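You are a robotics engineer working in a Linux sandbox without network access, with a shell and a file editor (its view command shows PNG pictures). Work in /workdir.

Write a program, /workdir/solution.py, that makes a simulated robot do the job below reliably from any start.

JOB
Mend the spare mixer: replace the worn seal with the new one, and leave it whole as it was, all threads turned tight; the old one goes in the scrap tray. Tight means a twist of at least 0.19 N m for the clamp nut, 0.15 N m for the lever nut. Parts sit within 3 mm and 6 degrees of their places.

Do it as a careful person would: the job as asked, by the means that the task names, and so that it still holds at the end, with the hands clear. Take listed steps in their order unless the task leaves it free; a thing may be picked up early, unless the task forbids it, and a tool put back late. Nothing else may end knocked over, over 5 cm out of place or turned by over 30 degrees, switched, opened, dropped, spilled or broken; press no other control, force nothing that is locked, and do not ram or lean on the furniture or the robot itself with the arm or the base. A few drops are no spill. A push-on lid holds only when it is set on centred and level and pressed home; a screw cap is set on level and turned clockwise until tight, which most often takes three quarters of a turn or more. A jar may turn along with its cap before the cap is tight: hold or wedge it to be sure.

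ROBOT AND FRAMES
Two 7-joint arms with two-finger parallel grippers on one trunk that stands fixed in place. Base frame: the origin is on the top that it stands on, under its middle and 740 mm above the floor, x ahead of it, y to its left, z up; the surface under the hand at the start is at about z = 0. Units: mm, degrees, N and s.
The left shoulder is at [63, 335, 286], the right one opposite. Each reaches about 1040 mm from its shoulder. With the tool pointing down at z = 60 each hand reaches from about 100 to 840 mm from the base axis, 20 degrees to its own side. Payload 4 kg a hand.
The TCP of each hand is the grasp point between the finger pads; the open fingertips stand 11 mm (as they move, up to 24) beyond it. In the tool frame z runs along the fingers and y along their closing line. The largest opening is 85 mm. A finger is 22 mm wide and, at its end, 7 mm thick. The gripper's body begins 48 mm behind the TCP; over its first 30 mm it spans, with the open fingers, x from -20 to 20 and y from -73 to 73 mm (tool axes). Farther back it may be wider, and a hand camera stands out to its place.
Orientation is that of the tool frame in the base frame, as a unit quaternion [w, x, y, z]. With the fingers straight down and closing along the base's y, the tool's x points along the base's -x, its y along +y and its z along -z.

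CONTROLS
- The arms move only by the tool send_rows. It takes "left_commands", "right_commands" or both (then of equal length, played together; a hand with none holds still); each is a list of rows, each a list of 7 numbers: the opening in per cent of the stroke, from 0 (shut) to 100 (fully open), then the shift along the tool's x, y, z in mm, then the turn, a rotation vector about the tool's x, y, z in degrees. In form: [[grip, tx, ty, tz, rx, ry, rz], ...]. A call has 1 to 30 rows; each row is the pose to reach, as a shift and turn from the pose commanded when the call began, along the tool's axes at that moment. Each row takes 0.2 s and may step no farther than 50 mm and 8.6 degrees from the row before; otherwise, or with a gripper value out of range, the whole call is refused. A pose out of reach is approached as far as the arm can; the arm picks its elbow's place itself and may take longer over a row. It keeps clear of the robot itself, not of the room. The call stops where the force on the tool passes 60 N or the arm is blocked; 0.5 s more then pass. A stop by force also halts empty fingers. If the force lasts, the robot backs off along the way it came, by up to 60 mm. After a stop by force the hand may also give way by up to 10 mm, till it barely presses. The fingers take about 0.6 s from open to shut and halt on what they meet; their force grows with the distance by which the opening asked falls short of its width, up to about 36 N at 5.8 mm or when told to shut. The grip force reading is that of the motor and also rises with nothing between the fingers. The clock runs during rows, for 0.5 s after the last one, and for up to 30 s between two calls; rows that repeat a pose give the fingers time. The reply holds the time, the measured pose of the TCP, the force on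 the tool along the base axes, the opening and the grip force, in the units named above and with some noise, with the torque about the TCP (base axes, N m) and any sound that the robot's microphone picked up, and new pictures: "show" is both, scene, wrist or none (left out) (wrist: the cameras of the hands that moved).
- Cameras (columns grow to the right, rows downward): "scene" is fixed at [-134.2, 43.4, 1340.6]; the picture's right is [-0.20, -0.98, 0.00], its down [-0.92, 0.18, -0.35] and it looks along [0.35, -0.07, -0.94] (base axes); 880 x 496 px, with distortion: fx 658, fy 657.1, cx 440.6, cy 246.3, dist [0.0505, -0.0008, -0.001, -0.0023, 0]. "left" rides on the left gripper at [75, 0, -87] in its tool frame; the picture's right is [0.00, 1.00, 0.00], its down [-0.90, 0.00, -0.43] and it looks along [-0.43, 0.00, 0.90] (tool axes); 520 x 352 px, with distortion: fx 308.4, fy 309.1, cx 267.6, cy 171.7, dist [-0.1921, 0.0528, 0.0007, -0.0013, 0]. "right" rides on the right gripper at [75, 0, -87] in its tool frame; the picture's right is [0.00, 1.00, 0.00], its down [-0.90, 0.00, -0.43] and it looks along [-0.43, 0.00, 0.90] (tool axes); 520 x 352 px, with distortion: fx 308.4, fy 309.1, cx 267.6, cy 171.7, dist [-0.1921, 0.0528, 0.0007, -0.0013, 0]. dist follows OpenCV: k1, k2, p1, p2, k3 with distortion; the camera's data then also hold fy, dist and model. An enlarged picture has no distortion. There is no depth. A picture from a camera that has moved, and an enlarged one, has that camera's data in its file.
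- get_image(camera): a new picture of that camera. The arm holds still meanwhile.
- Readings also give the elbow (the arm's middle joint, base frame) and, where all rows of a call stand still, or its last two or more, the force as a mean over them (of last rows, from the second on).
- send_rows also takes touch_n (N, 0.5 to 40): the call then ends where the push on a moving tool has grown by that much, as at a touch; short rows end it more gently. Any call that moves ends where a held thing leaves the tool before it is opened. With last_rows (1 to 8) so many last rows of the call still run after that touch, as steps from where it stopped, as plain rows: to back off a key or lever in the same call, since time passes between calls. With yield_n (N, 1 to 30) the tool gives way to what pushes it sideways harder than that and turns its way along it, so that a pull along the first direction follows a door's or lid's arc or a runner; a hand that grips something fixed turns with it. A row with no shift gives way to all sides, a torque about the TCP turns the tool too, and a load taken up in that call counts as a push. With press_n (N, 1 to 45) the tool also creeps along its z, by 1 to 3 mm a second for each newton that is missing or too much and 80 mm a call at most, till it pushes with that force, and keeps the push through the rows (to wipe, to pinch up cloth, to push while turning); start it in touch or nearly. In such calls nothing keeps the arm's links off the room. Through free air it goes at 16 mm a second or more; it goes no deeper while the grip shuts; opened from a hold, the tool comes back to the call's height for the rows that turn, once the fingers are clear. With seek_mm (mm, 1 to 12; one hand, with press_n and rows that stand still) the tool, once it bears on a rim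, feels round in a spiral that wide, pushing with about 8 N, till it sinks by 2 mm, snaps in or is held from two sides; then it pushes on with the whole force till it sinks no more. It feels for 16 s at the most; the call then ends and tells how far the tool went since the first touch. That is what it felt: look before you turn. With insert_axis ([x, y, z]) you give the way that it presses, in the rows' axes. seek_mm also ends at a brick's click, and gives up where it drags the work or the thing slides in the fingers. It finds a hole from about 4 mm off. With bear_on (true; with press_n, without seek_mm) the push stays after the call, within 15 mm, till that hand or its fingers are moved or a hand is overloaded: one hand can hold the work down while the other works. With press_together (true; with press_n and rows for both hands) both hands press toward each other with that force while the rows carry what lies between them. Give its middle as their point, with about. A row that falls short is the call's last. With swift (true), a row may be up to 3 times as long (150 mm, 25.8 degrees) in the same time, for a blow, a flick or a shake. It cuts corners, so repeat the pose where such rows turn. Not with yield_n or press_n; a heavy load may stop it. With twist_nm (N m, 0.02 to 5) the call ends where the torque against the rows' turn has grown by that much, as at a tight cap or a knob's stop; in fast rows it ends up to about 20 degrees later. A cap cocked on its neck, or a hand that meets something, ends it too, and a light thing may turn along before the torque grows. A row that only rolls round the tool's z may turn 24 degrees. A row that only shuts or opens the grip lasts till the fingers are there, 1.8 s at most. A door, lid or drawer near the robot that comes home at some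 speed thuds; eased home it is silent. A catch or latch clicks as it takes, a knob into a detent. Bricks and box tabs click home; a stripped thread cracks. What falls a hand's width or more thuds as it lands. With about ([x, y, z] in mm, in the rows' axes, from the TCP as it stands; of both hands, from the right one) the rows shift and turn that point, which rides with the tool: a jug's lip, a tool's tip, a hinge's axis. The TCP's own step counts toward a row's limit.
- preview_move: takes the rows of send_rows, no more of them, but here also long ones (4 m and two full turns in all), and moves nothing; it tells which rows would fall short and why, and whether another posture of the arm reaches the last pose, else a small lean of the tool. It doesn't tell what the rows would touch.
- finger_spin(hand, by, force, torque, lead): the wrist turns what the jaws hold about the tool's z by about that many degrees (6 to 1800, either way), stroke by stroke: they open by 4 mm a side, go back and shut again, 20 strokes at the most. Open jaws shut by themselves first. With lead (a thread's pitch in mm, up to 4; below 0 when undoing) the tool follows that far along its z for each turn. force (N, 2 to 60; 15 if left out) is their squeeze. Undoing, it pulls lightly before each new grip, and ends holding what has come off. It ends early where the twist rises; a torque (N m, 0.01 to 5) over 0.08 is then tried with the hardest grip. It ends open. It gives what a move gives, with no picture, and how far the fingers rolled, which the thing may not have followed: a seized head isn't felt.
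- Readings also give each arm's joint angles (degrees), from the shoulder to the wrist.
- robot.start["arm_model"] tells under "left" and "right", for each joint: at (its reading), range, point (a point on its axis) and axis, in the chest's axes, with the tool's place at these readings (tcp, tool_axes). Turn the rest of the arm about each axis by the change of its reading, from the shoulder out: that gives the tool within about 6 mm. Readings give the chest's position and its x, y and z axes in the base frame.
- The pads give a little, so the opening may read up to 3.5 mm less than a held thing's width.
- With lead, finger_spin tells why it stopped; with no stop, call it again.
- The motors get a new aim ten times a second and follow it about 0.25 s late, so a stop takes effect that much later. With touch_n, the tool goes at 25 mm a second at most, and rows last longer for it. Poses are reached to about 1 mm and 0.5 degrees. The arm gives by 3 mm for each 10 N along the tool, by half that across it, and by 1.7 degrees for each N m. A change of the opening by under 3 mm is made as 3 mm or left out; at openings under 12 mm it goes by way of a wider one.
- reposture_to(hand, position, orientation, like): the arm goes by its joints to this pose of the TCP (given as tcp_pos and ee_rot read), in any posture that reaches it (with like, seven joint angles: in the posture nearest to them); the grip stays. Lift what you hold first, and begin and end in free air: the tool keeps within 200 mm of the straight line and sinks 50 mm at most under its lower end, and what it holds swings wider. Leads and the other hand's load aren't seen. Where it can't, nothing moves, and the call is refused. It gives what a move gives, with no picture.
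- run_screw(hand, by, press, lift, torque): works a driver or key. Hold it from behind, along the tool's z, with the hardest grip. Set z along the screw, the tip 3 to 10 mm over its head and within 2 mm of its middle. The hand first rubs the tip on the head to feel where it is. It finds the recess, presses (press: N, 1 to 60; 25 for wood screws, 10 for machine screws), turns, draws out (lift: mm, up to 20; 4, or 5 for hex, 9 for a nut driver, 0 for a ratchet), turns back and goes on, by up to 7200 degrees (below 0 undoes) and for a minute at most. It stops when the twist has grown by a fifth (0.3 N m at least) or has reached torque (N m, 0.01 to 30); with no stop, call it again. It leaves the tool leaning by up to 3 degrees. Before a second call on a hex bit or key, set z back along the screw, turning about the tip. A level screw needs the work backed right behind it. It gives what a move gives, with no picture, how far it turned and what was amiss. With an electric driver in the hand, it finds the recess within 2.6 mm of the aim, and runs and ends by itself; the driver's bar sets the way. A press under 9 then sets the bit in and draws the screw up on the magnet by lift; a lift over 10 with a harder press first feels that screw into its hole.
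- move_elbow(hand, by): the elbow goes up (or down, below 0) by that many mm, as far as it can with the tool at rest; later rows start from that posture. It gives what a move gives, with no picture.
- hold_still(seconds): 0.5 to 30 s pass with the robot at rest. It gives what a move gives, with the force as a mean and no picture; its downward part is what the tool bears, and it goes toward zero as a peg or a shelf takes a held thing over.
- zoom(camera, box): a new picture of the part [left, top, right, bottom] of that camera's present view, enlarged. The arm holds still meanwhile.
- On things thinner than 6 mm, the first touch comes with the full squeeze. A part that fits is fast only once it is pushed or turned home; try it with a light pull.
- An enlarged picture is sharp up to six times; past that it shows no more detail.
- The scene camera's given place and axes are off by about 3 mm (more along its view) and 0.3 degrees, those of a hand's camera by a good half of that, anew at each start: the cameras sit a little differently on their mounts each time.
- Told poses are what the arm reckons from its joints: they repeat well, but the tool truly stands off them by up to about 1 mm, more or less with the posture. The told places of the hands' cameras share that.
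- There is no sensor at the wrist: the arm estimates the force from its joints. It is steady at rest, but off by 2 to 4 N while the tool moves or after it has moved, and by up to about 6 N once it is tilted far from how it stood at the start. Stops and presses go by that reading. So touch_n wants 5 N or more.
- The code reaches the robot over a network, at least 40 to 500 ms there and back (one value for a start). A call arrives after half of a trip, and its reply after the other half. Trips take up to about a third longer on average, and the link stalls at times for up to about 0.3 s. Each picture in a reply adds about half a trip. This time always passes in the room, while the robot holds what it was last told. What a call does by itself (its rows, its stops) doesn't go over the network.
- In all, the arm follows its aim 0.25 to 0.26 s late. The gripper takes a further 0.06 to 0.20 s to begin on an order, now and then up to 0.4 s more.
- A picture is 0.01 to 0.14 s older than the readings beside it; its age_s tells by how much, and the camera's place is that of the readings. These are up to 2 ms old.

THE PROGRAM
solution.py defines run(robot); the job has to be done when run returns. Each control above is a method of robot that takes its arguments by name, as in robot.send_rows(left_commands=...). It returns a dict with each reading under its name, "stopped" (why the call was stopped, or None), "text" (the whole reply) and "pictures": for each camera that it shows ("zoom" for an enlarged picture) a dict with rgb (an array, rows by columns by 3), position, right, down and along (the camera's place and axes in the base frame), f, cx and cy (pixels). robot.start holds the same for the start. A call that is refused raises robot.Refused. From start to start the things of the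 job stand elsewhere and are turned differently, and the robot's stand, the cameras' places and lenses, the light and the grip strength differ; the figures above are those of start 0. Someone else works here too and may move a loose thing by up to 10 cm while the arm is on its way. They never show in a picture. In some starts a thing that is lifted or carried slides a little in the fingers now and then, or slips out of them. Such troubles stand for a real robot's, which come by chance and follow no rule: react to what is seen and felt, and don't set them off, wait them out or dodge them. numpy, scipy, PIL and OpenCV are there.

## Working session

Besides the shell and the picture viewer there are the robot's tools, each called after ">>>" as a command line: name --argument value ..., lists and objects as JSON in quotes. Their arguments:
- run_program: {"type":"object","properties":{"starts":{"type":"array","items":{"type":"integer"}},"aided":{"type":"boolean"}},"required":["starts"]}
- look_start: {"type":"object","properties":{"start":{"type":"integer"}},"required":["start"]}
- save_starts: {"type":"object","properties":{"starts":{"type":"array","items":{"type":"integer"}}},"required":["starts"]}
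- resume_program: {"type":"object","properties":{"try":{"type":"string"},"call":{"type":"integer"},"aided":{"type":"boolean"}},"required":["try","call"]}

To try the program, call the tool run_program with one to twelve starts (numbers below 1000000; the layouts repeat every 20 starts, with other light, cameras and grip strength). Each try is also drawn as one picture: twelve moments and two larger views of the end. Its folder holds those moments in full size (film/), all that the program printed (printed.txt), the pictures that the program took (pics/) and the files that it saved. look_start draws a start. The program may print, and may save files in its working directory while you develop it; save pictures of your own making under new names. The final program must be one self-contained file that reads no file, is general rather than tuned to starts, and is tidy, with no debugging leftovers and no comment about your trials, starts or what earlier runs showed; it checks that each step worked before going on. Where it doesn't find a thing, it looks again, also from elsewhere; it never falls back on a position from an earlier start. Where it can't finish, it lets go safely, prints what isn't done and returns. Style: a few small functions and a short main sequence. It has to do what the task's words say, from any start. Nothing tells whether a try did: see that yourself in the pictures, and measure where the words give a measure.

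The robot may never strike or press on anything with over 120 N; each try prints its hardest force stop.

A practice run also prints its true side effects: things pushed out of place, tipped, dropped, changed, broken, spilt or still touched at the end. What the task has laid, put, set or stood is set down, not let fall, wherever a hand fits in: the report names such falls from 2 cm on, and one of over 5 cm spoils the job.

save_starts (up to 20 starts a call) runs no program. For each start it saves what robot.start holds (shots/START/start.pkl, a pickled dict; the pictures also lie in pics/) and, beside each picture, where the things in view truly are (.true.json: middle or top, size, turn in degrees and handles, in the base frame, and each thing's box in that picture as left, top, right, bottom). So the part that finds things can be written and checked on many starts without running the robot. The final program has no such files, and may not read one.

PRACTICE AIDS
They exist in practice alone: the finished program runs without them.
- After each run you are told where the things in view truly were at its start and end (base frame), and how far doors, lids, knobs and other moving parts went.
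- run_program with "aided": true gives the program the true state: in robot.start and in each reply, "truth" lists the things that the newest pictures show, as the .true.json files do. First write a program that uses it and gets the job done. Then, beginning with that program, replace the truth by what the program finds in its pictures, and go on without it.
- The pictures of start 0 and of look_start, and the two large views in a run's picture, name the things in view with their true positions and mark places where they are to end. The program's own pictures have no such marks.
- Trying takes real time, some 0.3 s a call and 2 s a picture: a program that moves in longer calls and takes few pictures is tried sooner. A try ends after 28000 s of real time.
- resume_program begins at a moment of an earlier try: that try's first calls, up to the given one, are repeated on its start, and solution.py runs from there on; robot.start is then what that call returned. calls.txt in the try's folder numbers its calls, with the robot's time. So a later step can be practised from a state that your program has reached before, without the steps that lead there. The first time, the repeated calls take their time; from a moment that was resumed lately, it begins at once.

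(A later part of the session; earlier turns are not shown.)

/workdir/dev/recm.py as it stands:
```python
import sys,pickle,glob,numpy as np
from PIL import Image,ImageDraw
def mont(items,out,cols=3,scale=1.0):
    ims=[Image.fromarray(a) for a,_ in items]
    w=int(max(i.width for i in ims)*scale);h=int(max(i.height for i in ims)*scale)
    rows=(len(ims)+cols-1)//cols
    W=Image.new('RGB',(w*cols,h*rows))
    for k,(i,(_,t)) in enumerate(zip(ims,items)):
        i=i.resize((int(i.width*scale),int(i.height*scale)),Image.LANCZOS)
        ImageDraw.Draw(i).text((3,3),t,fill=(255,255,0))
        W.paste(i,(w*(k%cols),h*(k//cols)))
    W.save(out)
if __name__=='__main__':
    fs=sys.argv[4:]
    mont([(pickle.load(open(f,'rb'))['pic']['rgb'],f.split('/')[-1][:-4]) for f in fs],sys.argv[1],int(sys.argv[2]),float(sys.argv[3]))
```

View /tmp/a.png

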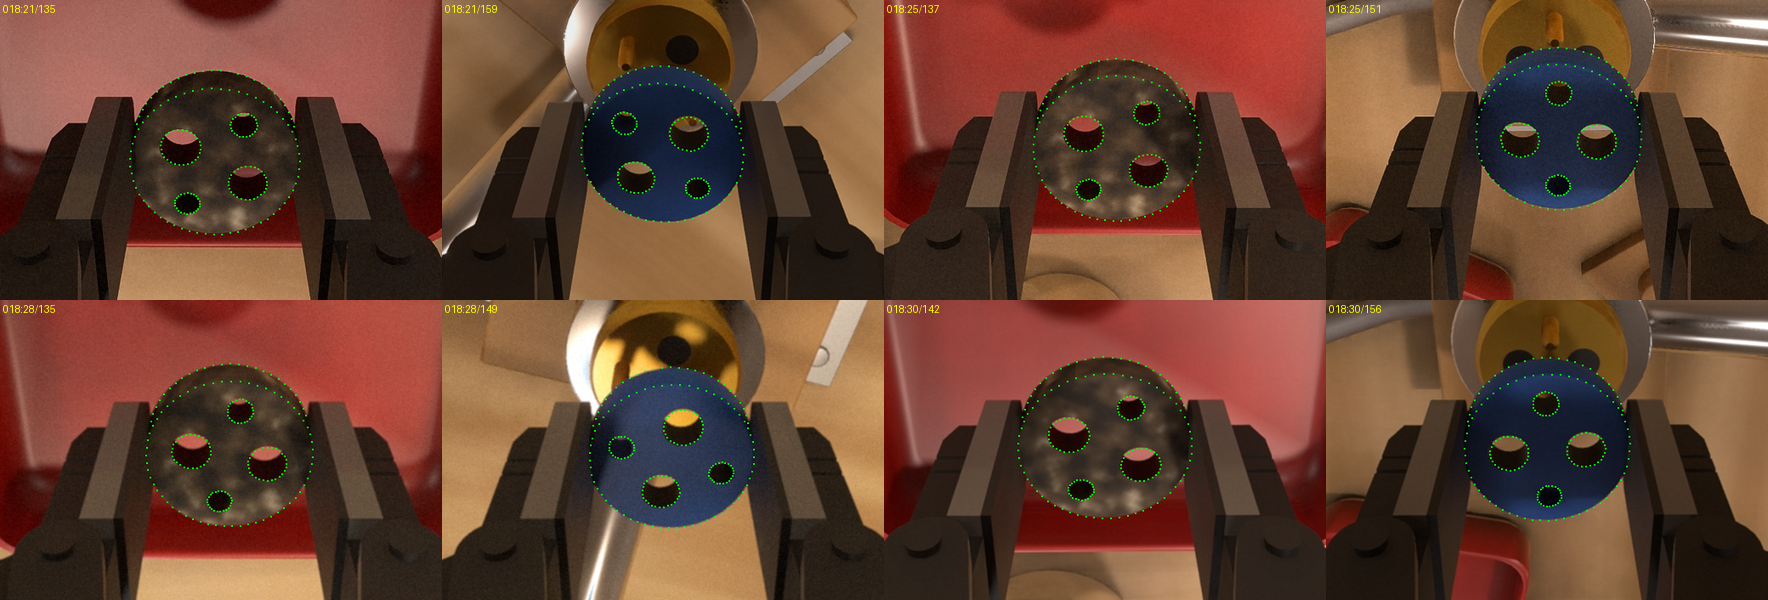

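```bash
cd /workdir && cat core.py
```

```text
"""Mends the mixer tap: strips it down to the worn seal, scraps that, fits the new one and rebuilds the tap.

Units are mm, degrees and N, in the base frame. A pose is (x, y, z of the foot, yaw, lean about x, lean about y).
A hand's heading is the direction in which its camera stands out.
"""
import copy
from dataclasses import dataclass

import cv2
import numpy as np
from scipy.spatial.transform import Rotation

RNG = np.random.default_rng(0)
FLIP = np.diag([1.0, -1.0, -1.0])  # between the tool's axes and the hand's, whose z points up
UP = np.array([0.0, 0.0, 1.0])
OPEN = 85


class Trouble(Exception):
    """A step did not work."""


class Slipped(Trouble):
    """The held part has left the fingers."""


# ---------------------------------------------------------------- geometry

def wrap(angle, period=360):
    return (angle + period / 2) % period - period / 2


def unit(angle):
    return np.array([np.cos(np.radians(angle)), np.sin(np.radians(angle)), 0.0])


def bearing(vector):
    return np.degrees(np.arctan2(vector[1], vector[0]))


def apart(a, b):
    return np.hypot(a[0] - b[0], a[1] - b[1])


def turn(vector):
    return Rotation.from_rotvec(vector, degrees=True).as_matrix()


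def axes_of(poses):
    return Rotation.from_euler("zxy", poses[..., 3:], degrees=True).as_matrix()


def fingertips(width):
    """How far the fingertips stand beyond the TCP at an opening."""
    return 57.15 * np.sqrt(1 - (width / 114.3 - 0.089) ** 2) - 32.6


# ---------------------------------------------------------------- the parts
# An outline holds points on a part's edges, the way each edge runs, and the side from which it can be seen.

def ring(radius, z, x=0, y=0, side=0):
    out = np.array([unit(a) for a in np.linspace(0, 360, int(18 + 2.5 * radius), endpoint=False)])
    return np.array([radius * out + [x, y, z], 0.2 * np.cross(out, UP), side * out])


def line(a, b, count, side=(0, 0, 0)):
    run = np.subtract(b, a)
    points = a + np.outer((np.arange(count) + 0.5) / count, run)
    return np.array([points, 0 * points + 0.2 * run / np.linalg.norm(run), 0 * points + side])


def join(*pieces):
    return np.concatenate(pieces, axis=1)


def polygon(sides, across, z, count):
    corners = [across / 2 / np.cos(np.pi / sides) * unit(90 + (k + 0.5) * 360 / sides) + z * UP
               for k in range(sides + 1)]
    return join(*(line(a, b, count) for a, b in zip(corners, corners[1:])))


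def is_blue(r, g, b):
    return (b > 1.15 * r + 5) & (b > g)


def is_red(r, g, b):
    return (r > 2.2 * g) & (r > 2.2 * b) & (r > 40)


@dataclass(eq=False)
class Part:
    name: str
    outline: np.ndarray
    width: float
    height: float
    tips: float = 0      # height of the fingertips over its foot when it is gripped
    seat: float = 0      # height of its foot on the mixer
    period: float = 0    # the turn after which it looks the same; 0 for a round part
    flats: float = 0     # the turn between two ways to grip it; 0 for any way
    pitch: float = 0
    turns: float = 0
    tint: object = None  # a test for the colour of its middle

    @property
    def grip(self):
        """Height of the TCP over its foot when it is gripped."""
        return self.tips + fingertips(self.width)


SEAL = join(ring(17.2, 7), ring(17.2, 0, side=1), ring(4, 7, x=8), ring(4, 7, x=-8),
            ring(2.6, 7, y=10.9), ring(2.6, 7, y=-10.9))
STEM = join(polygon(4, 8.8, 72, 8), *(line(6.2 * unit(a) + 55 * UP, 6.2 * unit(a) + 71 * UP, 8, unit(a))
                                      for a in (45, 135, 225, 315)))
LEVER_NUT = Part("lever nut", join(ring(11.9, 14.2), ring(11.9, 14.2), ring(12, 0.7, side=1)),
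                 25, 15, tips=1.5, seat=167, pitch=1, turns=6.1)
LEVER = Part("lever", join(ring(21, 19, side=-1), ring(21, 19, side=-1), ring(21, 0.5, side=1), polygon(4, 9.6, 20, 10),
                           line((24, 10, 17), (80, 10, 25), 20), line((24, -10, 17), (80, -10, 25), 20)),
             42, 20, tips=3, seat=147, period=360, flats=180)
COVER = Part("cover", join(ring(27.3, 70), ring(11.7, 70), ring(27.5, 0, side=1)), 55, 70, tips=40, seat=76)
CLAMP_NUT = Part("clamp nut", join(polygon(6, 43.2, 63.5, 12), ring(11.2, 63.5), ring(22, 0.3, side=1)),
                 44, 64, tips=36, seat=78.5, period=60, flats=60, pitch=1.5, turns=3)
CARTRIDGE = Part("cartridge", join(ring(17.6, 44), ring(17.6, 36, side=1), ring(17.5, 8.3, side=1),
                                   ring(17.5, 0.2, side=1), ring(9.3, 54.3), STEM),
                 35, 83, tips=17, seat=93, period=90)
WORN_SEAL = Part("worn seal", SEAL, 35, 7, tips=1, seat=86, period=180)
NEW_SEAL = Part("new seal", SEAL, 35, 7, tips=1, seat=86, period=180, tint=is_blue)
BOSS = Part("seal's seat", join(ring(17.8, 10), ring(25.9, 0.3), ring(3.5, 10, x=8), ring(3.5, 10, x=-8)),
            52, 10, seat=76, period=180)
TRAY = Part("scrap tray", join(*(line((-52, y, 26), (52, y, 26), 24) for y in (-47, 47)),
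                               *(line((x, -35, 26), (x, 35, 26), 18) for x in (-64.5, 64.5))),
            130, 4, period=180, tint=is_red)
MIXER_TOP = Part("mixer", join(ring(11.9, 14.2), ring(11.9, 14.2), ring(21, -1, side=-1), ring(27.3, -21, side=1)),
                 55, 15, seat=167)
PINS_TOP, STUD_TOP, STAND_TOP, TRAY_FLOOR = 101, 177, 18, 4


# ---------------------------------------------------------------- seeing

class View:
    """A picture with its camera, and for each direction a map of the distance to the next edge that runs that way."""
    WAYS = 12

    def __init__(self, picture, mount):
        self.rgb = picture["rgb"]
        self.lens = (picture["f"], picture.get("fy", picture["f"]), picture["cx"], picture["cy"],
                     picture.get("dist", [0] * 5))
        self.axes = np.array([picture["right"], picture["down"], picture["along"]], float).T
        self.eye = np.array(picture["position"], float) + mount
        soft = cv2.GaussianBlur(np.log(self.rgb.astype(np.float32) + 70), (0, 0), 0.9) * 1000
        gx, gy = cv2.Sobel(soft, -1, 1, 0), cv2.Sobel(soft, -1, 0, 1)
        channel = np.hypot(gx, gy).argmax(2)[..., None]
        gx, gy = (np.take_along_axis(g, channel, 2)[..., 0] for g in (gx, gy))
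        self.slope = np.hypot(gx, gy)
        low = max(45, 2.5 * np.median(self.slope))
        edges = cv2.Canny(gx.astype(np.int16), gy.astype(np.int16), low, 1.5 * low, L2gradient=True)
        _, label, stats, _ = cv2.connectedComponentsWithStats(edges)
        edges = (edges > 0) & (stats[label, cv2.CC_STAT_AREA] >= 12)
        way = np.degrees(np.arctan2(gx, -gy))
        sorts = (edges & (abs(wrap(way - 180 * k / self.WAYS, 180)) < 16) for k in range(self.WAYS))
        self.gaps = np.stack([cv2.distanceTransform(np.uint8(~sort), cv2.DIST_L2, 5) for sort in sorts])

    def within(self, origin, axes):
        """The same view, told in another frame."""
        other = copy.copy(self)
        other.eye, other.axes = (self.eye - origin) @ axes, axes.T @ self.axes
        return other

    def pixels(self, points):
        fx, fy, cx, cy, (k1, k2, p1, p2, k3) = self.lens
        seen = (points - self.eye) @ self.axes
        x, y = (seen[..., i] / np.maximum(seen[..., 2], 1) for i in (0, 1))
        r2 = x * x + y * y
        if k1:
            bend = 1 + r2 * (k1 + r2 * (k2 + r2 * k3))
            x, y = (x * bend + 2 * p1 * x * y + p2 * (r2 + 2 * x * x),
                    y * bend + 2 * p2 * x * y + p1 * (r2 + 2 * y * y))
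        u, v = cx + fx * x, cy + fy * y
        rows, columns = self.slope.shape
        return u, v, (u > 0) & (u < columns - 1) & (v > 0) & (v < rows - 1) & (r2 < 2)

    def sample(self, image, points):
        """The image's values where the points show, and whether they show."""
        u, v, inside = self.pixels(points)
        return image[np.rint(v * inside).astype(int), np.rint(u * inside).astype(int)], inside

    def match(self, outline, poses, slack):
        """For each pose, the share of the outline that lies within about `slack` mm of an edge."""
        points, ahead, side = outline[:, None] @ axes_of(poses).transpose(0, 2, 1)
        points += poses[:, None, :3]
        u, v, inside = self.pixels(points)
        u2, v2, _ = self.pixels(points + ahead)
        way = np.rint(np.arctan2(v2 - v, u2 - u) * self.WAYS / np.pi).astype(int) % self.WAYS
        gap = self.gaps[way, np.rint(v * inside).astype(int), np.rint(u * inside).astype(int)]
        facing = np.einsum("pni,pni->pn", side, self.eye - points) >= 0
        pixel = np.linalg.norm(self.eye - poses[:, :3], axis=1)[:, None] / self.lens[0]
        hit = np.exp(-0.5 * gap ** 2 / (0.8 + (slack / pixel) ** 2))
        return (hit * inside * facing).sum(1) / np.maximum(facing.sum(1), 1)

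    def refine(self, outline, pose, spread):
        """Closes in on the best pose nearby, with an ever tighter cloud of trial poses."""
        cloud = np.diag(np.square(spread))
        for step in range(14):
            poses = RNG.multivariate_normal(pose, cloud, 160)
            best = poses[np.argsort(-self.match(outline, poses, max(0.12, 0.8 * 0.7 ** step)))[:20]]
            cloud = 0.2 * cloud + 0.8 * (best - pose).T @ (best - pose) / len(best)
            pose = best.mean(0)
        return self.match(outline, pose[None], 0.25)[0], pose

    def find(self, part, guess, reach, tries=3):
        """The best fits of a part within `reach` of a guessed pose, as (score, pose), the best first."""
        steps = np.array([2.5, 2.5, 3, min(10, 250 / np.abs(part.outline[0, :, :2]).max()), 5, 5])
        reach = np.minimum(reach, [np.inf, np.inf, np.inf, part.period / 2, 90, 90])
        ticks = [g + s * np.arange(-(r // s), r // s + 1) for g, r, s in zip(guess, reach, steps)]
        places = np.stack(np.meshgrid(*ticks[:3]), -1).reshape(-1, 3)
        colour, keep = self.sample(self.rgb, places + part.height * UP)
        places = places[keep & part.tint(*colour.T.astype(float))] if part.tint else places[keep]
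        angles = np.stack(np.meshgrid(*ticks[3:]), -1).reshape(-1, 3)
        poses = np.c_[np.repeat(places, len(angles), 0), np.tile(angles, (len(places), 1))]
        if not len(poses):
            return [(0, np.array(guess, float))]
        sparse = part.outline[:, ::4 if len(poses) > 3000 else 1]
        score = np.concatenate([self.match(sparse, poses[i:i + 2000], 1.0) for i in range(0, len(poses), 2000)])
        fits = []
        while len(fits) < tries and score.max() > 0:
            pose = poses[score.argmax()]
            fits.append(self.refine(part.outline, pose, np.minimum(reach, 0.6 * steps)))
            score[(abs(poses - pose) < 1.5 * steps).all(1)] = 0
        return sorted(fits, key=lambda fit: -fit[0]) or [(0, np.array(guess, float))]


def cluttered(views):
    """Places that no view shows as bare table, along the borders of the bare parts."""
    grid = np.stack(np.meshgrid(np.arange(0, 800, 5.0), np.arange(-500, 700, 5.0), [0.0], indexing="ij"), -1)[:, :, 0]
    bare = np.zeros(grid.shape[:2], np.uint8)
    for view in views:
        logs = np.log(cv2.blur(view.rgb, (3, 3)) + 5.0)
        hue = np.dstack([logs[..., 0] - logs[..., 1], logs[..., 1] - logs[..., 2]])
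        wood = np.linalg.norm(hue - np.median(hue[:len(hue) // 2], (0, 1)), axis=2) < 0.2
        wood &= view.slope < max(150, 5 * np.median(view.slope))
        shown, inside = view.sample(cv2.erode(np.uint8(wood), np.ones((3, 3))), grid)
        bare |= shown & inside
    bare = cv2.medianBlur(bare, 3)
    border = (cv2.dilate(bare, np.ones((3, 3))) > bare) & (np.indices(bare.shape).sum(0) % 2 == 0)
    return grid[border][:, :2], grid[::2, ::2][bare[::2, ::2] > 0]


# ---------------------------------------------------------------- moving

class Arm:
    """Steers one hand, or the part that it holds: `to` plans a stretch of the way and `run` drives what is planned."""

    def __init__(self, robot, side):
        self.robot, self.side, self.sign = robot, side, 1 if side == "left" else -1
        self.shoulder = np.add(robot.start["arm_model"][side]["point"][1], robot.start["chest position"])
        self.reply, self.width = robot.start, OPEN
        self.picture = robot.start["pictures"][side]
        self.start = self.measured()
        self.mount = np.zeros(3)  # how far the camera sits off its told place, in the hand's axes
        self.believe(*self.start, 0)
        self.let_go()

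    def reading(self, name):
        return self.reply[f"{self.side}_{name}"]

    def measured(self):
        w, x, y, z = self.reading("ee_rot")
        return np.array(self.reading("tcp_pos"), float), Rotation.from_quat([x, y, z, w]).as_matrix() @ FLIP

    def believe(self, place, axes, near):
        """Takes this as the commanded pose. The heading counts on past a full turn, from `near`."""
        self.heading = near + wrap(bearing(axes[:, 0]) - near)
        lean = Rotation.from_matrix(turn(-self.heading * UP) @ axes).as_rotvec(degrees=True)
        self.path = [(self.width, place, self.heading, lean)]

    def let_go(self):
        self.offset, self.level, self.holding = np.zeros(3), np.zeros(3), False

    def steer(self, pose):
        """From now on places are those of the held part's foot, which is kept upright. `pose` is in the hand's axes."""
        self.offset, self.level, self.holding = pose[:3], -np.array([*pose[4:], 0.0]), True

    @property
    def place(self):
        place, axes = self.measured()
        return place + axes @ self.offset

    def easy(self, place):
        """The heading that leaves the wrist in the middle of its range."""
        return bearing(place[:2] - self.shoulder[:2])

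    def to(self, xy=None, z=None, heading=None, width=None, pace=35, roll=23):
        _, place, heading0, lean0 = self.path[-1]
        start = place + turn(heading0 * UP) @ turn(lean0) @ self.offset
        goal = np.array([*(start if xy is None else xy)[:2], start[2] if z is None else z])
        swing = 0 if heading is None else heading - heading0
        self.width = self.width if width is None else min(width, OPEN)
        if self.level.any() or np.linalg.norm(goal - start) > 0.015 * abs(swing):
            roll = min(roll, 7.4)  # only a pure roll may be fast
        count = int(np.ceil(max(1, np.linalg.norm(goal - start) / pace, abs(swing) / roll,
                                np.linalg.norm(self.level - lean0) / 4)))
        for share in np.arange(1, count + 1) / count:
            way, lean = heading0 + share * swing, lean0 + share * (self.level - lean0)
            place = start + share * (goal - start) - turn(way * UP) @ turn(lean) @ self.offset
            self.path.append((self.width, place, way, lean))
        return self

    def run(self, **limits):
        """Drives the planned way. Tells whether a touch or a twist ended it early."""
        ahead, self.path = self.path[1:], self.path[:1]
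        while ahead:
            _, origin, heading0, lean0 = self.path[0]
            steps, ahead = ahead[:30], ahead[30:]
            tool = turn(heading0 * UP) @ turn(lean0) @ FLIP
< truncated lines 315-368 >
...is=2) - obstacles[:, 2] - radius
        gap[obstacles[:, 3] + 5 < centres[:, 2:] + bottom] = np.inf
        gaps = np.minimum(gaps, gap.min(1))
    return gaps


# ---------------------------------------------------------------- the job

LOOKOUTS = [(330, -130, 360), (430, 100, 330), (430, 300, 330), (370, -210, 330), (250, -30, 330), (260, -220, 340)]
RESTS = {"left": (400, 450, 380), "right": (300, -620, 380)}


class Job:
    def __init__(self, robot):
        self.robot = robot
        self.left, self.right = Arm(robot, "left"), Arm(robot, "right")
        self.arm = self.left
        self.axes = {}     # the mixer's axis, as each arm reckons it
        self.spout = 0     # the direction of the spout and the lever
        self.top = 182     # the height of what stands on the mixer
        self.loose = {}    # the poses of the things on the table
        self.held_yaw = 0  # the held part's yaw against the hand's heading

    @property
    def axis(self):
        return self.axes[self.arm.side]

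    # -------- getting about

    def travel(self, xy, heading=None, width=None):
        """Goes over to a place, high enough to pass the mixer and all that lies on the table."""
        arm = self.arm
        z = self.top + (15 if arm.holding else 15 + fingertips(arm.width))
        if arm.place[2] < z - 3:
            arm.to(z=z)
        heading = arm.easy(xy) if heading is None else heading
        if abs(heading - arm.heading) > 60:
            arm.to(heading=heading)
        arm.to(xy, max(z, arm.place[2]), heading, width).to(z=z).run()

    def use(self, arm):
        """Sends the other arm to its rest and brings this one in."""
        if arm is not self.arm:
            self.arm.to(z=300, width=OPEN).run()
            self.arm.straighten(np.array(RESTS[self.arm.side], float))
            arm.straighten(np.array([*self.axis, 330.0]))
            guess, self.arm = self.axis, arm
            if arm.side not in self.axes:
                self.calibrate(BOSS, guess)

    def obstacles(self, without=None):
        """Discs (x, y, radius, top) for all that a hand has to stay clear of."""
        discs = [(*self.axis, 30, self.top), (*self.axis, 75, 45)]
        discs += [(*(self.axis + d * unit(self.spout)[:2]), 12, 75) for d in range(40, 121, 20)]
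        for part, pose in self.loose.items():
            along, across = unit(pose[3])[:2], unit(pose[3] + 90)[:2]
            if part is TRAY:
                discs += [(*(pose[:2] + x * along + y * across), 28, 26) for x in (-42, 0, 42) for y in (-24, 24)]
            elif part is not without:
                discs += [(*pose[:2], 40 if part is NEW_SEAL else part.width / 2 + 3, pose[2] + part.height)]
                discs += [(*(pose[:2] + d * along), 12, 30) for d in (40, 60, 80) if part is LEVER]
        return np.array(discs + [(*xy, 3, 280) for xy in self.clutter])

    # -------- finding things

    def survey(self):
        """Finds the mixer, the new seal, the tray and the bare table."""
        self.right.straighten(np.array(RESTS["right"], float))
        self.left.straighten(np.array(LOOKOUTS[0], float))
        views, found = [], {}
        for count, place in enumerate(LOOKOUTS):
            if count >= 3 and len(found) == 3:
                break
            self.arm.to(place, place[2], min(-45, self.arm.easy(np.array(place)))).run()
            views.append(self.arm.look())
            for part, z in ((MIXER_TOP, MIXER_TOP.seat), (NEW_SEAL, STAND_TOP), (TRAY, 0)):
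                pose = None if part in found else self.spot(views[-1], part, [350, 0, z, 0, 0, 0], 350)
                if pose is not None:
                    found[part] = pose
        for part in (MIXER_TOP, NEW_SEAL, TRAY):
            if part not in found:
                raise Trouble(f"the {part.name} was not found")
        self.calibrate(LEVER_NUT, found.pop(MIXER_TOP)[:2])
        self.spout = self.inspect(LEVER, 180)[3]
        self.loose, self.clutter = found, []
        borders, self.bare = cluttered(views)
        known = self.obstacles()
        self.clutter = [xy for xy in borders if (np.linalg.norm(known[:, :2] - xy, axis=1) > known[:, 2] + 35).all()]

    def spot(self, view, part, guess, reach):
        """Seeks a part in a wide view and checks it in an enlarged one."""
        for score, pose in view.find(part, guess, [reach, reach, 0, 180, 0, 0], tries=8)[:3]:
            if score > 0.3 and part is not TRAY:
                close = self.arm.look(pose[:3] + part.height * UP, 50)
                score, pose = close.find(part, pose, [5, 5, 0, 180, 0, 0])[0]
            if score > 0.5:
                return pose

    def calibrate(self, part, guess):
        """Looks at a part on the mixer from three sides, which gives the mixer's axis and the camera's true place."""
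        arm, sides, seen = self.arm, [], []
        self.travel(guess)
        for swing in (-110, 0, 110):
            arm.to(guess, self.top + 43).to(heading=arm.easy(guess) + swing).run()
            view = arm.look(np.array([*guess, part.seat + part.height]), 0.7 * part.width + 12)
            score, pose = view.find(part, [*guess, part.seat, self.spout, 0, 0], [10, 10, 6, 5, 0, 0])[0]
            if score < 0.45:
                raise Trouble(f"the {part.name} is not where it seemed to be")
            sides.append(np.c_[np.eye(3, 2), -arm.measured()[1]])
            seen.append(pose[:3] - part.seat * UP)
        fit = np.linalg.lstsq(np.vstack(sides), np.hstack(seen), rcond=None)[0]
        self.axes[arm.side], arm.mount = fit[:2], fit[2:]

    def inspect(self, part, yaws=15):
        """The pose of a part on the mixer, or None where it isn't there."""
        arm = self.arm
        arm.to(self.axis, self.top + 40).to(heading=arm.easy(self.axis), width=OPEN).run()
        view = arm.look(np.array([*self.axis, part.seat + 0.7 * part.height]), max(32, 0.7 * part.height, 1.1 * part.width))
        score, pose = view.find(part, [*self.axis, part.seat, self.spout, 0, 0], [2.5, 2.5, 3, yaws, 0, 0])[0]
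        return pose if score > 0.35 else None

    def locate(self, part):
        """Finds a thing on the table anew, from over its last known place or else from around that."""
        last = self.loose[part]
        for shift in [np.zeros(3)] + [70 * unit(a) for a in (0, 120, 240)]:
            heading = self.arm.easy(last)
            self.travel(last[:3] + 30 * unit(heading) + shift, heading)
            view = self.arm.look()
            for reach in (10, 130):
                score, pose = view.find(part, last, [reach, reach, 0, 180, 0, 0], tries=6)[0]
                if score > 0.5:
                    pose[3] = last[3] + wrap(pose[3] - last[3], part.period or 360)
                    self.loose[part] = pose
                    return pose
        raise Trouble(f"the {part.name} was not found again")

    def measure_hold(self, part):
        """Sees how the part sits in the fingers, and has the arm steer by that."""
        arm = self.arm
        guess = [0, 0, -part.grip, self.held_yaw, 0, 0]
        view = arm.look(arm.place + 0.6 * part.height * UP, max(0.7 * part.width + 4, 0.55 * part.height))
        sideways = 4 if part.outline is SEAL else 0.4
        score, pose = view.within(*arm.measured()).find(part, guess, [8, 0.5, 12, 10, sideways, 15])[0]
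        if score < 0.35:
            raise Trouble(f"the {part.name} is not seen in the fingers")
        arm.steer(pose)
        self.held_yaw = pose[3]

    # -------- handling

    def close_on(self, part, yaw):
        arm = self.arm
        arm.to(width=0).run()
        if abs(arm.reading("opening") - part.width + 1) > 3.5:
            raise Trouble(f"the fingers did not get the {part.name}")
        self.held_yaw = wrap(yaw - arm.heading)
        arm.steer(np.array([0, 0, -part.grip, 0, 0, 0.0]))

    def release(self, part):
        self.arm.let_go()
        self.arm.path = self.arm.path[:1]
        self.arm.to(width=part.width + 14).run()

    def take_off(self, part):
        """Takes a part off the mixer and lifts it clear."""
        arm = self.arm
        self.travel(self.axis, width=OPEN)
        pose = self.inspect(part, 30)
        if pose is None:
            raise Trouble(f"the {part.name} is not seen on the mixer")
        heading = arm.easy(self.axis) - stroke(part) / 2
        if part is LEVER:
            heading += wrap(pose[3] + 180 - heading)
        elif part.flats:
            heading += wrap(pose[3] - heading, part.flats)
        arm.to(heading=heading, width=part.width + 14).run()
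        arm.to(self.axis, part.seat + part.grip, pace=12).run()
        if part.pitch:
            self.unscrew(part)
        self.close_on(part, pose[3] + (stroke(part) if part.pitch else 0))
        self.top = PINS_TOP if part.seat < PINS_TOP - 7 and part.width == 35 else STUD_TOP
        arm.to(z=part.seat + 25, pace=4).to(z=self.top + 15, pace=15).run()

    def unscrew(self, part):
        """Undoes a nut stroke by stroke, till a light pull lifts it."""
        arm, start, z = self.arm, self.arm.heading, part.seat + part.grip
        for count in range(1, 30):
            z = min(z + part.pitch * stroke(part) / 360, part.seat + part.grip + part.pitch * part.turns)
            arm.to(width=0).to(self.axis, z, start + stroke(part)).run()
            if count * stroke(part) > 360 * part.turns + 60 and not arm.to(z=z + 8, pace=4).run(touch_n=7):
                return
            arm.to(self.axis, z, width=part.width + 14).to(heading=start).run()
        raise Trouble(f"the {part.name} does not come off")

    def set_down(self, part, place, heading):
        """Carries the held part to a place on the table or in the tray and sets it down by touch."""
        arm = self.arm
        self.travel(place, heading)
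        arm.to(z=place[2] + 40).run()
        self.measure_hold(part)
        arm.to(place, place[2] + 8, heading, pace=15).run()
        for _ in range(3):
            arm.to(place, place[2] - 8, pace=4).run(touch_n=6)
            if arm.place[2] < place[2] + 2.5:
                break
        else:
            raise Trouble(f"the {part.name} does not get down")
        self.loose[part] = np.array([*arm.place[:2], place[2], arm.heading + self.held_yaw, 0, 0])
        self.release(part)
        arm.to(z=place[2] + part.height + 30, pace=15).run()

    def park(self, part):
        """Sets the held part on bare table, with room around it and in easy reach."""
        reach = np.linalg.norm(self.bare[:, :2] - self.arm.shoulder[:2], axis=1)
        places = self.bare[(reach > 320) & (reach < 600) & (self.bare[:, 1] > self.axis[1] + 100)]
        heading = wrap(self.spout + 180)
        gaps = room(part, places, heading, self.obstacles())
        if not len(places) or gaps.max() < 5:
            raise Trouble(f"there is no room for the {part.name}")
        merit = np.minimum(gaps, 35) - 0.04 * np.linalg.norm(places[:, :2] - self.axis, axis=1)
        self.set_down(part, places[merit.argmax()], heading)

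    def scrap(self):
        tray = self.locate(TRAY)
        easy = self.arm.easy(tray)
        self.set_down(WORN_SEAL, np.array([*tray[:2], TRAY_FLOOR]), easy + wrap(tray[3] + 90 - easy, 180))
        del self.loose[WORN_SEAL]

    def pick(self, part):
        """Picks a part up from the table, from the side that leaves the fingers most room."""
        reach = apart(self.loose[part], self.left.shoulder)
        self.use(self.left if 300 < reach < 660 else self.right)
        arm = self.arm
        arm.to(width=OPEN)
        pose = self.locate(part)
        easy, step = arm.easy(pose), 360 if part is LEVER else part.flats or 15
        ways = easy + wrap(pose[3] + 180 + np.arange(0, 360, step) - easy)
        obstacles = self.obstacles(without=part)
        heading = max(ways, key=lambda way: min(room(part, pose[None, :3], way, obstacles)[0], 20) - abs(way - easy) / 15)
        self.travel(pose, heading)
        arm.to(z=pose[2] + max(part.height + 40, part.grip + 30)).run()
        view = arm.look(pose[:3] + 0.7 * part.height * UP, max(32, 0.7 * part.height, 1.1 * part.width))
        score, pose = view.find(part, pose, [8, 8, 0, 10, 0, 0])[0]
        if score < 0.4:
            raise Trouble(f"the {part.name} is no longer there")
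        heading += wrap(pose[3] - heading, part.flats) if part.flats else 0
        arm.to(pose, heading=heading, width=part.width + 14).to(z=pose[2] + part.grip, pace=12).run()
        self.close_on(part, pose[3])
        del self.loose[part]
        arm.to(z=pose[2] + 30, pace=10).run()

    def put_on(self, part):
        """Sets the held part onto the mixer, by sight and then by touch."""
        arm, easy = self.arm, self.arm.easy(self.axis)

        def heading():
            if part.pitch:
                return easy + stroke(part) / 2
            return easy + wrap(self.spout - self.held_yaw - easy, 180 if part is NEW_SEAL else 360) if part.period else easy

        self.travel(self.axis, heading())
        self.measure_hold(part)
        arm.to(self.axis, self.top + 4, heading(), pace=10).run()
        rest = part.seat + part.pitch * part.turns
        for push in (7, 10, 14):
            arm.to(self.axis, rest - 8, pace=4).run(touch_n=push)
            if arm.place[2] < rest + 2.5:
                break
        else:
            raise Trouble(f"the {part.name} does not go on")
        if part.pitch:
            self.screw_on(part)
        elif part is COVER:
            arm.to(self.axis, rest - 12, pace=2).run(touch_n=25)
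        self.release(part)
        self.top = max(self.top, part.seat + part.height)
        arm.to(z=self.top + 40, pace=15).run()
        self.inspect(part, 30)

    def screw_on(self, part):
        """Runs a nut down stroke by stroke and turns it tight."""
        arm, start = self.arm, self.arm.heading
        z = part.seat + part.pitch * part.turns
        for count in range(int(np.ceil((part.turns + 0.5) * 360 / stroke(part)))):
            if count:
                self.release(part)
                arm.to(self.axis, z + part.grip, start).run()
                self.close_on(part, 0)
            z = max(part.seat, z - part.pitch * stroke(part) / 360)
            if arm.to(self.axis, z - 0.5, start - stroke(part), roll=15).run(twist_nm=0.5):
                break
        arm.reply = self.robot.finger_spin(hand=arm.side, by=45, force=60, lead=part.pitch, torque=0.3 if part is CLAMP_NUT else 0.22)
        arm.believe(*arm.measured(), arm.heading)


def stroke(part):
    """How far the wrist turns a nut with one grip."""
    return 0 if not part.pitch else 180 if part.flats else 240


def run(robot):
    job = Job(robot)
    job.survey()
    for part in (LEVER_NUT, LEVER, COVER, CLAMP_NUT, CARTRIDGE):
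        job.take_off(part)
        job.park(part)
    job.take_off(WORN_SEAL)
    job.scrap()
    for part in (NEW_SEAL, CARTRIDGE, CLAMP_NUT, COVER, LEVER, LEVER_NUT):
        job.pick(part)
        job.put_on(part)
    job.arm.to(z=320).run()
```

```bash
cd /workdir && cat dev/hook.py && cat dev/ev.py && cat mk.sh sum.sh && ls runs | tail -20 && nproc
```

```text
# ================================================================ dev hook
import os as _os, pickle as _pk, time as _time, traceback as _tb, sys as _sys
np.set_printoptions(precision=1, suppress=True, linewidth=220)
_LOG = open('log.txt', 'a'); _TR = {}; _S = dict(n=0, t=0, pic=None, seen=set(), job=None)
_NAMES = {'lever': 'mixer lever', 'cover': 'chrome cover', 'cartridge': 'mixer cartridge', 'mixer': 'lever nut'}
def _log(*a): print(*a, file=_LOG, flush=True)
def _true(name):
    t = _TR.get(_NAMES.get(name, name))
    if not t: return None
    c = np.array(t['centre'], float); yaw = t['yaw'] + 270
    if name == 'lever': c[:2] -= 33.5 * unit(yaw)[:2]
    return np.array([c[0], c[1], c[2] - t['size'][2] / 2, yaw, t['tilt']])
class _Robot:
    def __init__(s, r): s.r = r; s.start = r.start; s.Refused = r.Refused; s.note(r.start)
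    def note(s, r):
        for t in r.get('truth') or []:
            if 'centre' in t: _TR[t['name']] = t
    def __getattr__(s, name):
        def call(**k):
            r = getattr(s.r, name)(**k); _S['n'] += 1; s.note(r); _S['t'] = r.get('time_s', _S['t'])
            h = k.get('hand') or k.get('camera') or ('left' if 'left_commands' in k else 'right')
            extra = [l for l in r['text'].split('\n') if not l.startswith(('left_', 'right_', 'chest', 'time_s', 'stopped in', 'stops so', 'camera', 'picture'))]
            extra = [l for l in extra if l.startswith('heard') or name == 'finger_spin' or l[:40] not in _S['seen']]
            _S['seen'].update(l[:40] for l in extra)
            if name in ('get_image', 'zoom'):
                _S['pic'] = dict(n=_S['n'], pic=list(r['pictures'].values())[0], truth=dict(_TR), finds=[], seen=[t['name'] for t in r.get('truth') or []])
            elif name != 'preview_move':
                lim = {a: b for a, b in k.items() if a not in ('left_commands', 'right_commands', 'show', 'hand', 'position', 'orientation', 'like')}
                _log(f"[{_S['n']}] t={_S['t']} {_sys._getframe(2).f_code.co_name} {h[0]} {name if name != 'send_rows' else ''}{lim or ''} p={r[h + '_tcp_pos']} F={r[h + '_ft_force']} Mz={r[h + '_moment'][2]} w={r[h + '_opening']} gf={r[h + '_finger_force']} j={[int(v) for v in r[h + '_joint angles']]} {('STOP ' + r['stopped'][:90]) if r['stopped'] else ''}")
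            for l in extra: _log('   >>', l[:300])
            return r
        return call
_find = View.find
def _find2(self, part, guess, reach, tries=3):
    t = _time.time(); fits = _find(self, part, guess, reach, tries); score, pose = fits[0]
    who = _sys._getframe(1).f_code.co_name; rec = _S['pic']; arm = _S['job'].arm; world = pose.copy()
    if who == 'measure_hold':
        p, H = arm.measured(); world[:3] = p + H @ pose[:3]; world[3] += bearing(H[:, 0])
    tr = _true(part.name); err = ''
    if tr is not None: err = f"err={world[:3] - tr[:3]} {wrap(world[3] - tr[3], part.period) if part.period else 0:.1f} tilt={tr[4]}"
    _log(f"  FIND {rec['n']} {who} {part.name} {[round(float(f[0]), 2) for f in fits[:3]]} {pose} {err} {_time.time() - t:.1f}s")
    rec['finds'].append(dict(who=who, part=part.name, guess=guess, reach=reach, tries=tries, fits=fits, eye=self.eye, axes=self.axes, true=tr, hand=arm.measured(), mount=arm.mount, side=arm.side))
    _os.makedirs('rec', exist_ok=True); _pk.dump(rec, open(f"rec/{rec['n']:03d}.pkl", 'wb'))
    return fits
View.find = _find2
def _trace(name):
    f = getattr(Job, name)
    def g(self, *a, **k):
        _S['job'] = self; _log('==', name, *(getattr(x, 'name', '') for x in a), f"t={_S['t']}")
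        r = f(self, *a, **k)
        if name == 'calibrate': _log('  CAL', self.arm.side, self.axis, self.arm.mount)
        return r
    setattr(Job, name, g)
for _n in ('survey', 'calibrate', 'take_off', 'park', 'scrap', 'pick', 'put_on', 'screw_on', 'recover', 'stand_up'):
    if hasattr(Job, _n): _trace(_n)
_run = run
def run(robot):
    r = _Robot(robot)
    try: _run(r)
    except Exception:
        _log('FAILED', _tb.format_exc()[-900:]); print('FAILED', _tb.format_exc().strip().split('\n')[-1])
        r.get_image(camera='left'); r.get_image(camera='scene')
    _log('END', _S['t'], {n: _true(n) for n in ('lever nut', 'lever', 'cover', 'clamp nut', 'cartridge', 'new seal', 'worn seal')})
import sys;sys.path[:0]=['/workdir','/workdir/dev']
import core
from core import *
import pickle,glob,time
from recm import mont
np.set_printoptions(precision=1,suppress=True,linewidth=200)
def parts(): return {p.name:p for p in vars(core).values() if isinstance(p,Part)}
def records(runs,who=None,part=None):
    for f in sorted(sum((glob.glob(f'/workdir/runs/{r}*/rec/*.pkl') for r in runs.split(',')),[])):
        d=pickle.load(open(f,'rb'))
        for k in d.get('finds',[]):
            if (who is None or k['who'] in who) and (part is None or k['part'] in part):
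                k=dict(k);k['id']=f.split('/')[-3].replace('_start',':')+'/'+f[-7:-4];k['pic']=d['pic'];k['truth']=d['truth']
                v=View(d['pic'],np.zeros(3));v.eye,v.axes=k['eye'],k['axes'];k['view']=v
                t=k['true']
                if t is not None:
                    t=np.r_[t[:4],0,0]
                    if k['who']=='measure_hold':
                        p,H=k['hand'];t[:3]=(t[:3]-p)@H;t[3]=wrap(t[3]-bearing(H[:,0]))
                k['t']=t
                yield k
def draw(view,model,pose,im=None,colour=(0,255,0)):
    im=view.rgb.copy() if im is None else im
    R=axes_of(np.array(pose,float));P=model[0]@R.T+pose[:3]
    u,v,ok=view.pixels(P);ok&=((model[2]@R.T)*(view.eye-P)).sum(1)>=0
    for a,b in zip(u[ok],v[ok]): im[max(0,int(round(b))-0):int(round(b))+2,max(0,int(round(a))-0):int(round(a))+2]=colour
    return im
def edges(view):
    im=view.rgb.copy();im[view.gaps.min(0)==0]=(0,200,255);return im
#!/bin/sh
cd /workdir; if [ "$1" = final ]; then cp core.py solution.py; else cat core.py dev/hook.py > solution.py; fi; python3 -c "import ast;ast.parse(open('solution.py').read())"
#!/bin/sh
cd /workdir; date; for d in runs/$1*; do echo $d $(grep "^==" $d/log.txt | tail -1) $(grep "^END" $d/log.txt | cut -c1-10); grep -E "CAL|^[A-Za-z]*(Error|Trouble|Refused|Slipped)" $d/log.txt | cut -c1-200; done
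006_start0
007_start0
008_start0
009_start0
010_start0
011_start0
012_start0
013_start0
014_start0
015_start17
015_start5
016_start17
017_start21
017_start25
017_start28
017_start30
018_start21
018_start25
018_start28
018_start30
2
```

```bash
cd /workdir && sed -n 305,375p core.py
```

```text
        return self

    def run(self, **limits):
        """Drives the planned way. Tells whether a touch or a twist ended it early."""
        ahead, self.path = self.path[1:], self.path[:1]
        while ahead:
            _, origin, heading0, lean0 = self.path[0]
            steps, ahead = ahead[:30], ahead[30:]
            tool = turn(heading0 * UP) @ turn(lean0) @ FLIP
            rolling = np.abs(np.diff([heading0] + [step[2] for step in steps])).max() > 7.5
            rows = []
            for width, place, heading, lean in steps:
                spin = Rotation.from_matrix(tool.T @ turn(heading * UP) @ turn(lean) @ FLIP).as_rotvec(degrees=True)
                if rolling or abs(heading - heading0) > 175:
                    spin = (heading0 - heading) * UP
                rows.append([float(v) for v in (100 * width / OPEN, *((place - origin) @ tool), *spin)])
            self.reply = self.robot.send_rows(**{f"{self.side}_commands": rows}, show="none", **limits)
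            stopped = self.reply["stopped"]
            if stopped or np.linalg.norm(self.measured()[0] - place) > 15:
                self.believe(*self.measured(), self.easy(place))
                if stopped and "held thing" in stopped:
                    raise Slipped(stopped)
                if not (stopped and limits):
                    raise Trouble(f"the {self.side} arm did not get there: {stopped or 'it fell short'}")
                return True
            self.believe(place, tool @ turn(spin) @ FLIP, heading)
        return False

    def straighten(self, place):
        """Goes by the joints to a place in free air, elbow up and wrist in the middle of its range."""
        heading = self.easy(place)
        x, y, z, w = Rotation.from_matrix(turn(heading * UP) @ FLIP).as_quat()
        self.reply = self.robot.reposture_to(
            hand=self.side, position=[float(v) for v in place], orientation=[float(v) for v in (w, x, y, z)],
            like=[float(-self.sign * heading), 30, 0, 90, 0, 60, 0])
        self.believe(*self.measured(), heading)

    def look(self, point=None, half=45):
        """A picture from the hand's camera: all of it, or enlarged to `half` mm about a point."""
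        place, axes = self.measured()
        if point is None:
            return View(self.robot.get_image(camera=self.side)["pictures"][self.side], axes @ self.mount)
        told = self.picture
        sight = self.start[0] + self.start[1] @ axes.T @ (point - place) - told["position"]
        x, y, depth = (sight @ told[name] for name in ("right", "down", "along"))
        rows, columns = told["rgb"].shape[:2]
        size = np.clip(half * told["f"] / depth, 30, rows / 2) * np.array([columns / rows, 1])
        middle = np.clip(np.array([x, y]) * told["f"] / depth + [told["cx"], told["cy"]], size, [columns, rows] - size)
        box = [int(v) for v in (*(middle - size), *(middle + size))]
        return View(self.robot.zoom(camera=self.side, box=box)["pictures"]["zoom"], axes @ self.mount)


def room(part, places, heading, obstacles):
    """The gap between the obstacles (x, y, radius, top) and an open hand that stands over the part at these places."""
    jaw = part.width / 2 + 8
    discs = [(0, side * y, radius, part.grip + z) for side in (1, -1)
             for y, radius, z in ((jaw + 3, 11, -fingertips(part.width)), (jaw + 18, 18, 15), (55, 22, 48))]
    discs += [(0, 0, part.width / 2, 0), (0, 0, 45, part.grip + 48), (75, 0, 32, part.grip + 62)]
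    discs += [(-x, 0, 12, 0) for x in (40, 60, 80) if part is LEVER]
    gaps = np.full(len(places), np.inf)
    for x, y, radius, bottom in discs:
        centres = places + x * unit(heading) + y * unit(heading + 90)
        gap = np.linalg.norm(centres[:, None, :2] - obstacles[:, :2], axis=2) - obstacles[:, 2] - radius
        gap[obstacles[:, 3] + 5 < centres[:, 2:] + bottom] = np.inf
        gaps = np.minimum(gaps, gap.min(1))
    return gaps


# ---------------------------------------------------------------- the job

LOOKOUTS = [(330, -130, 360), (430, 100, 330), (430, 300, 330), (370, -210, 330), (250, -30, 330), (260, -220, 340)]
```

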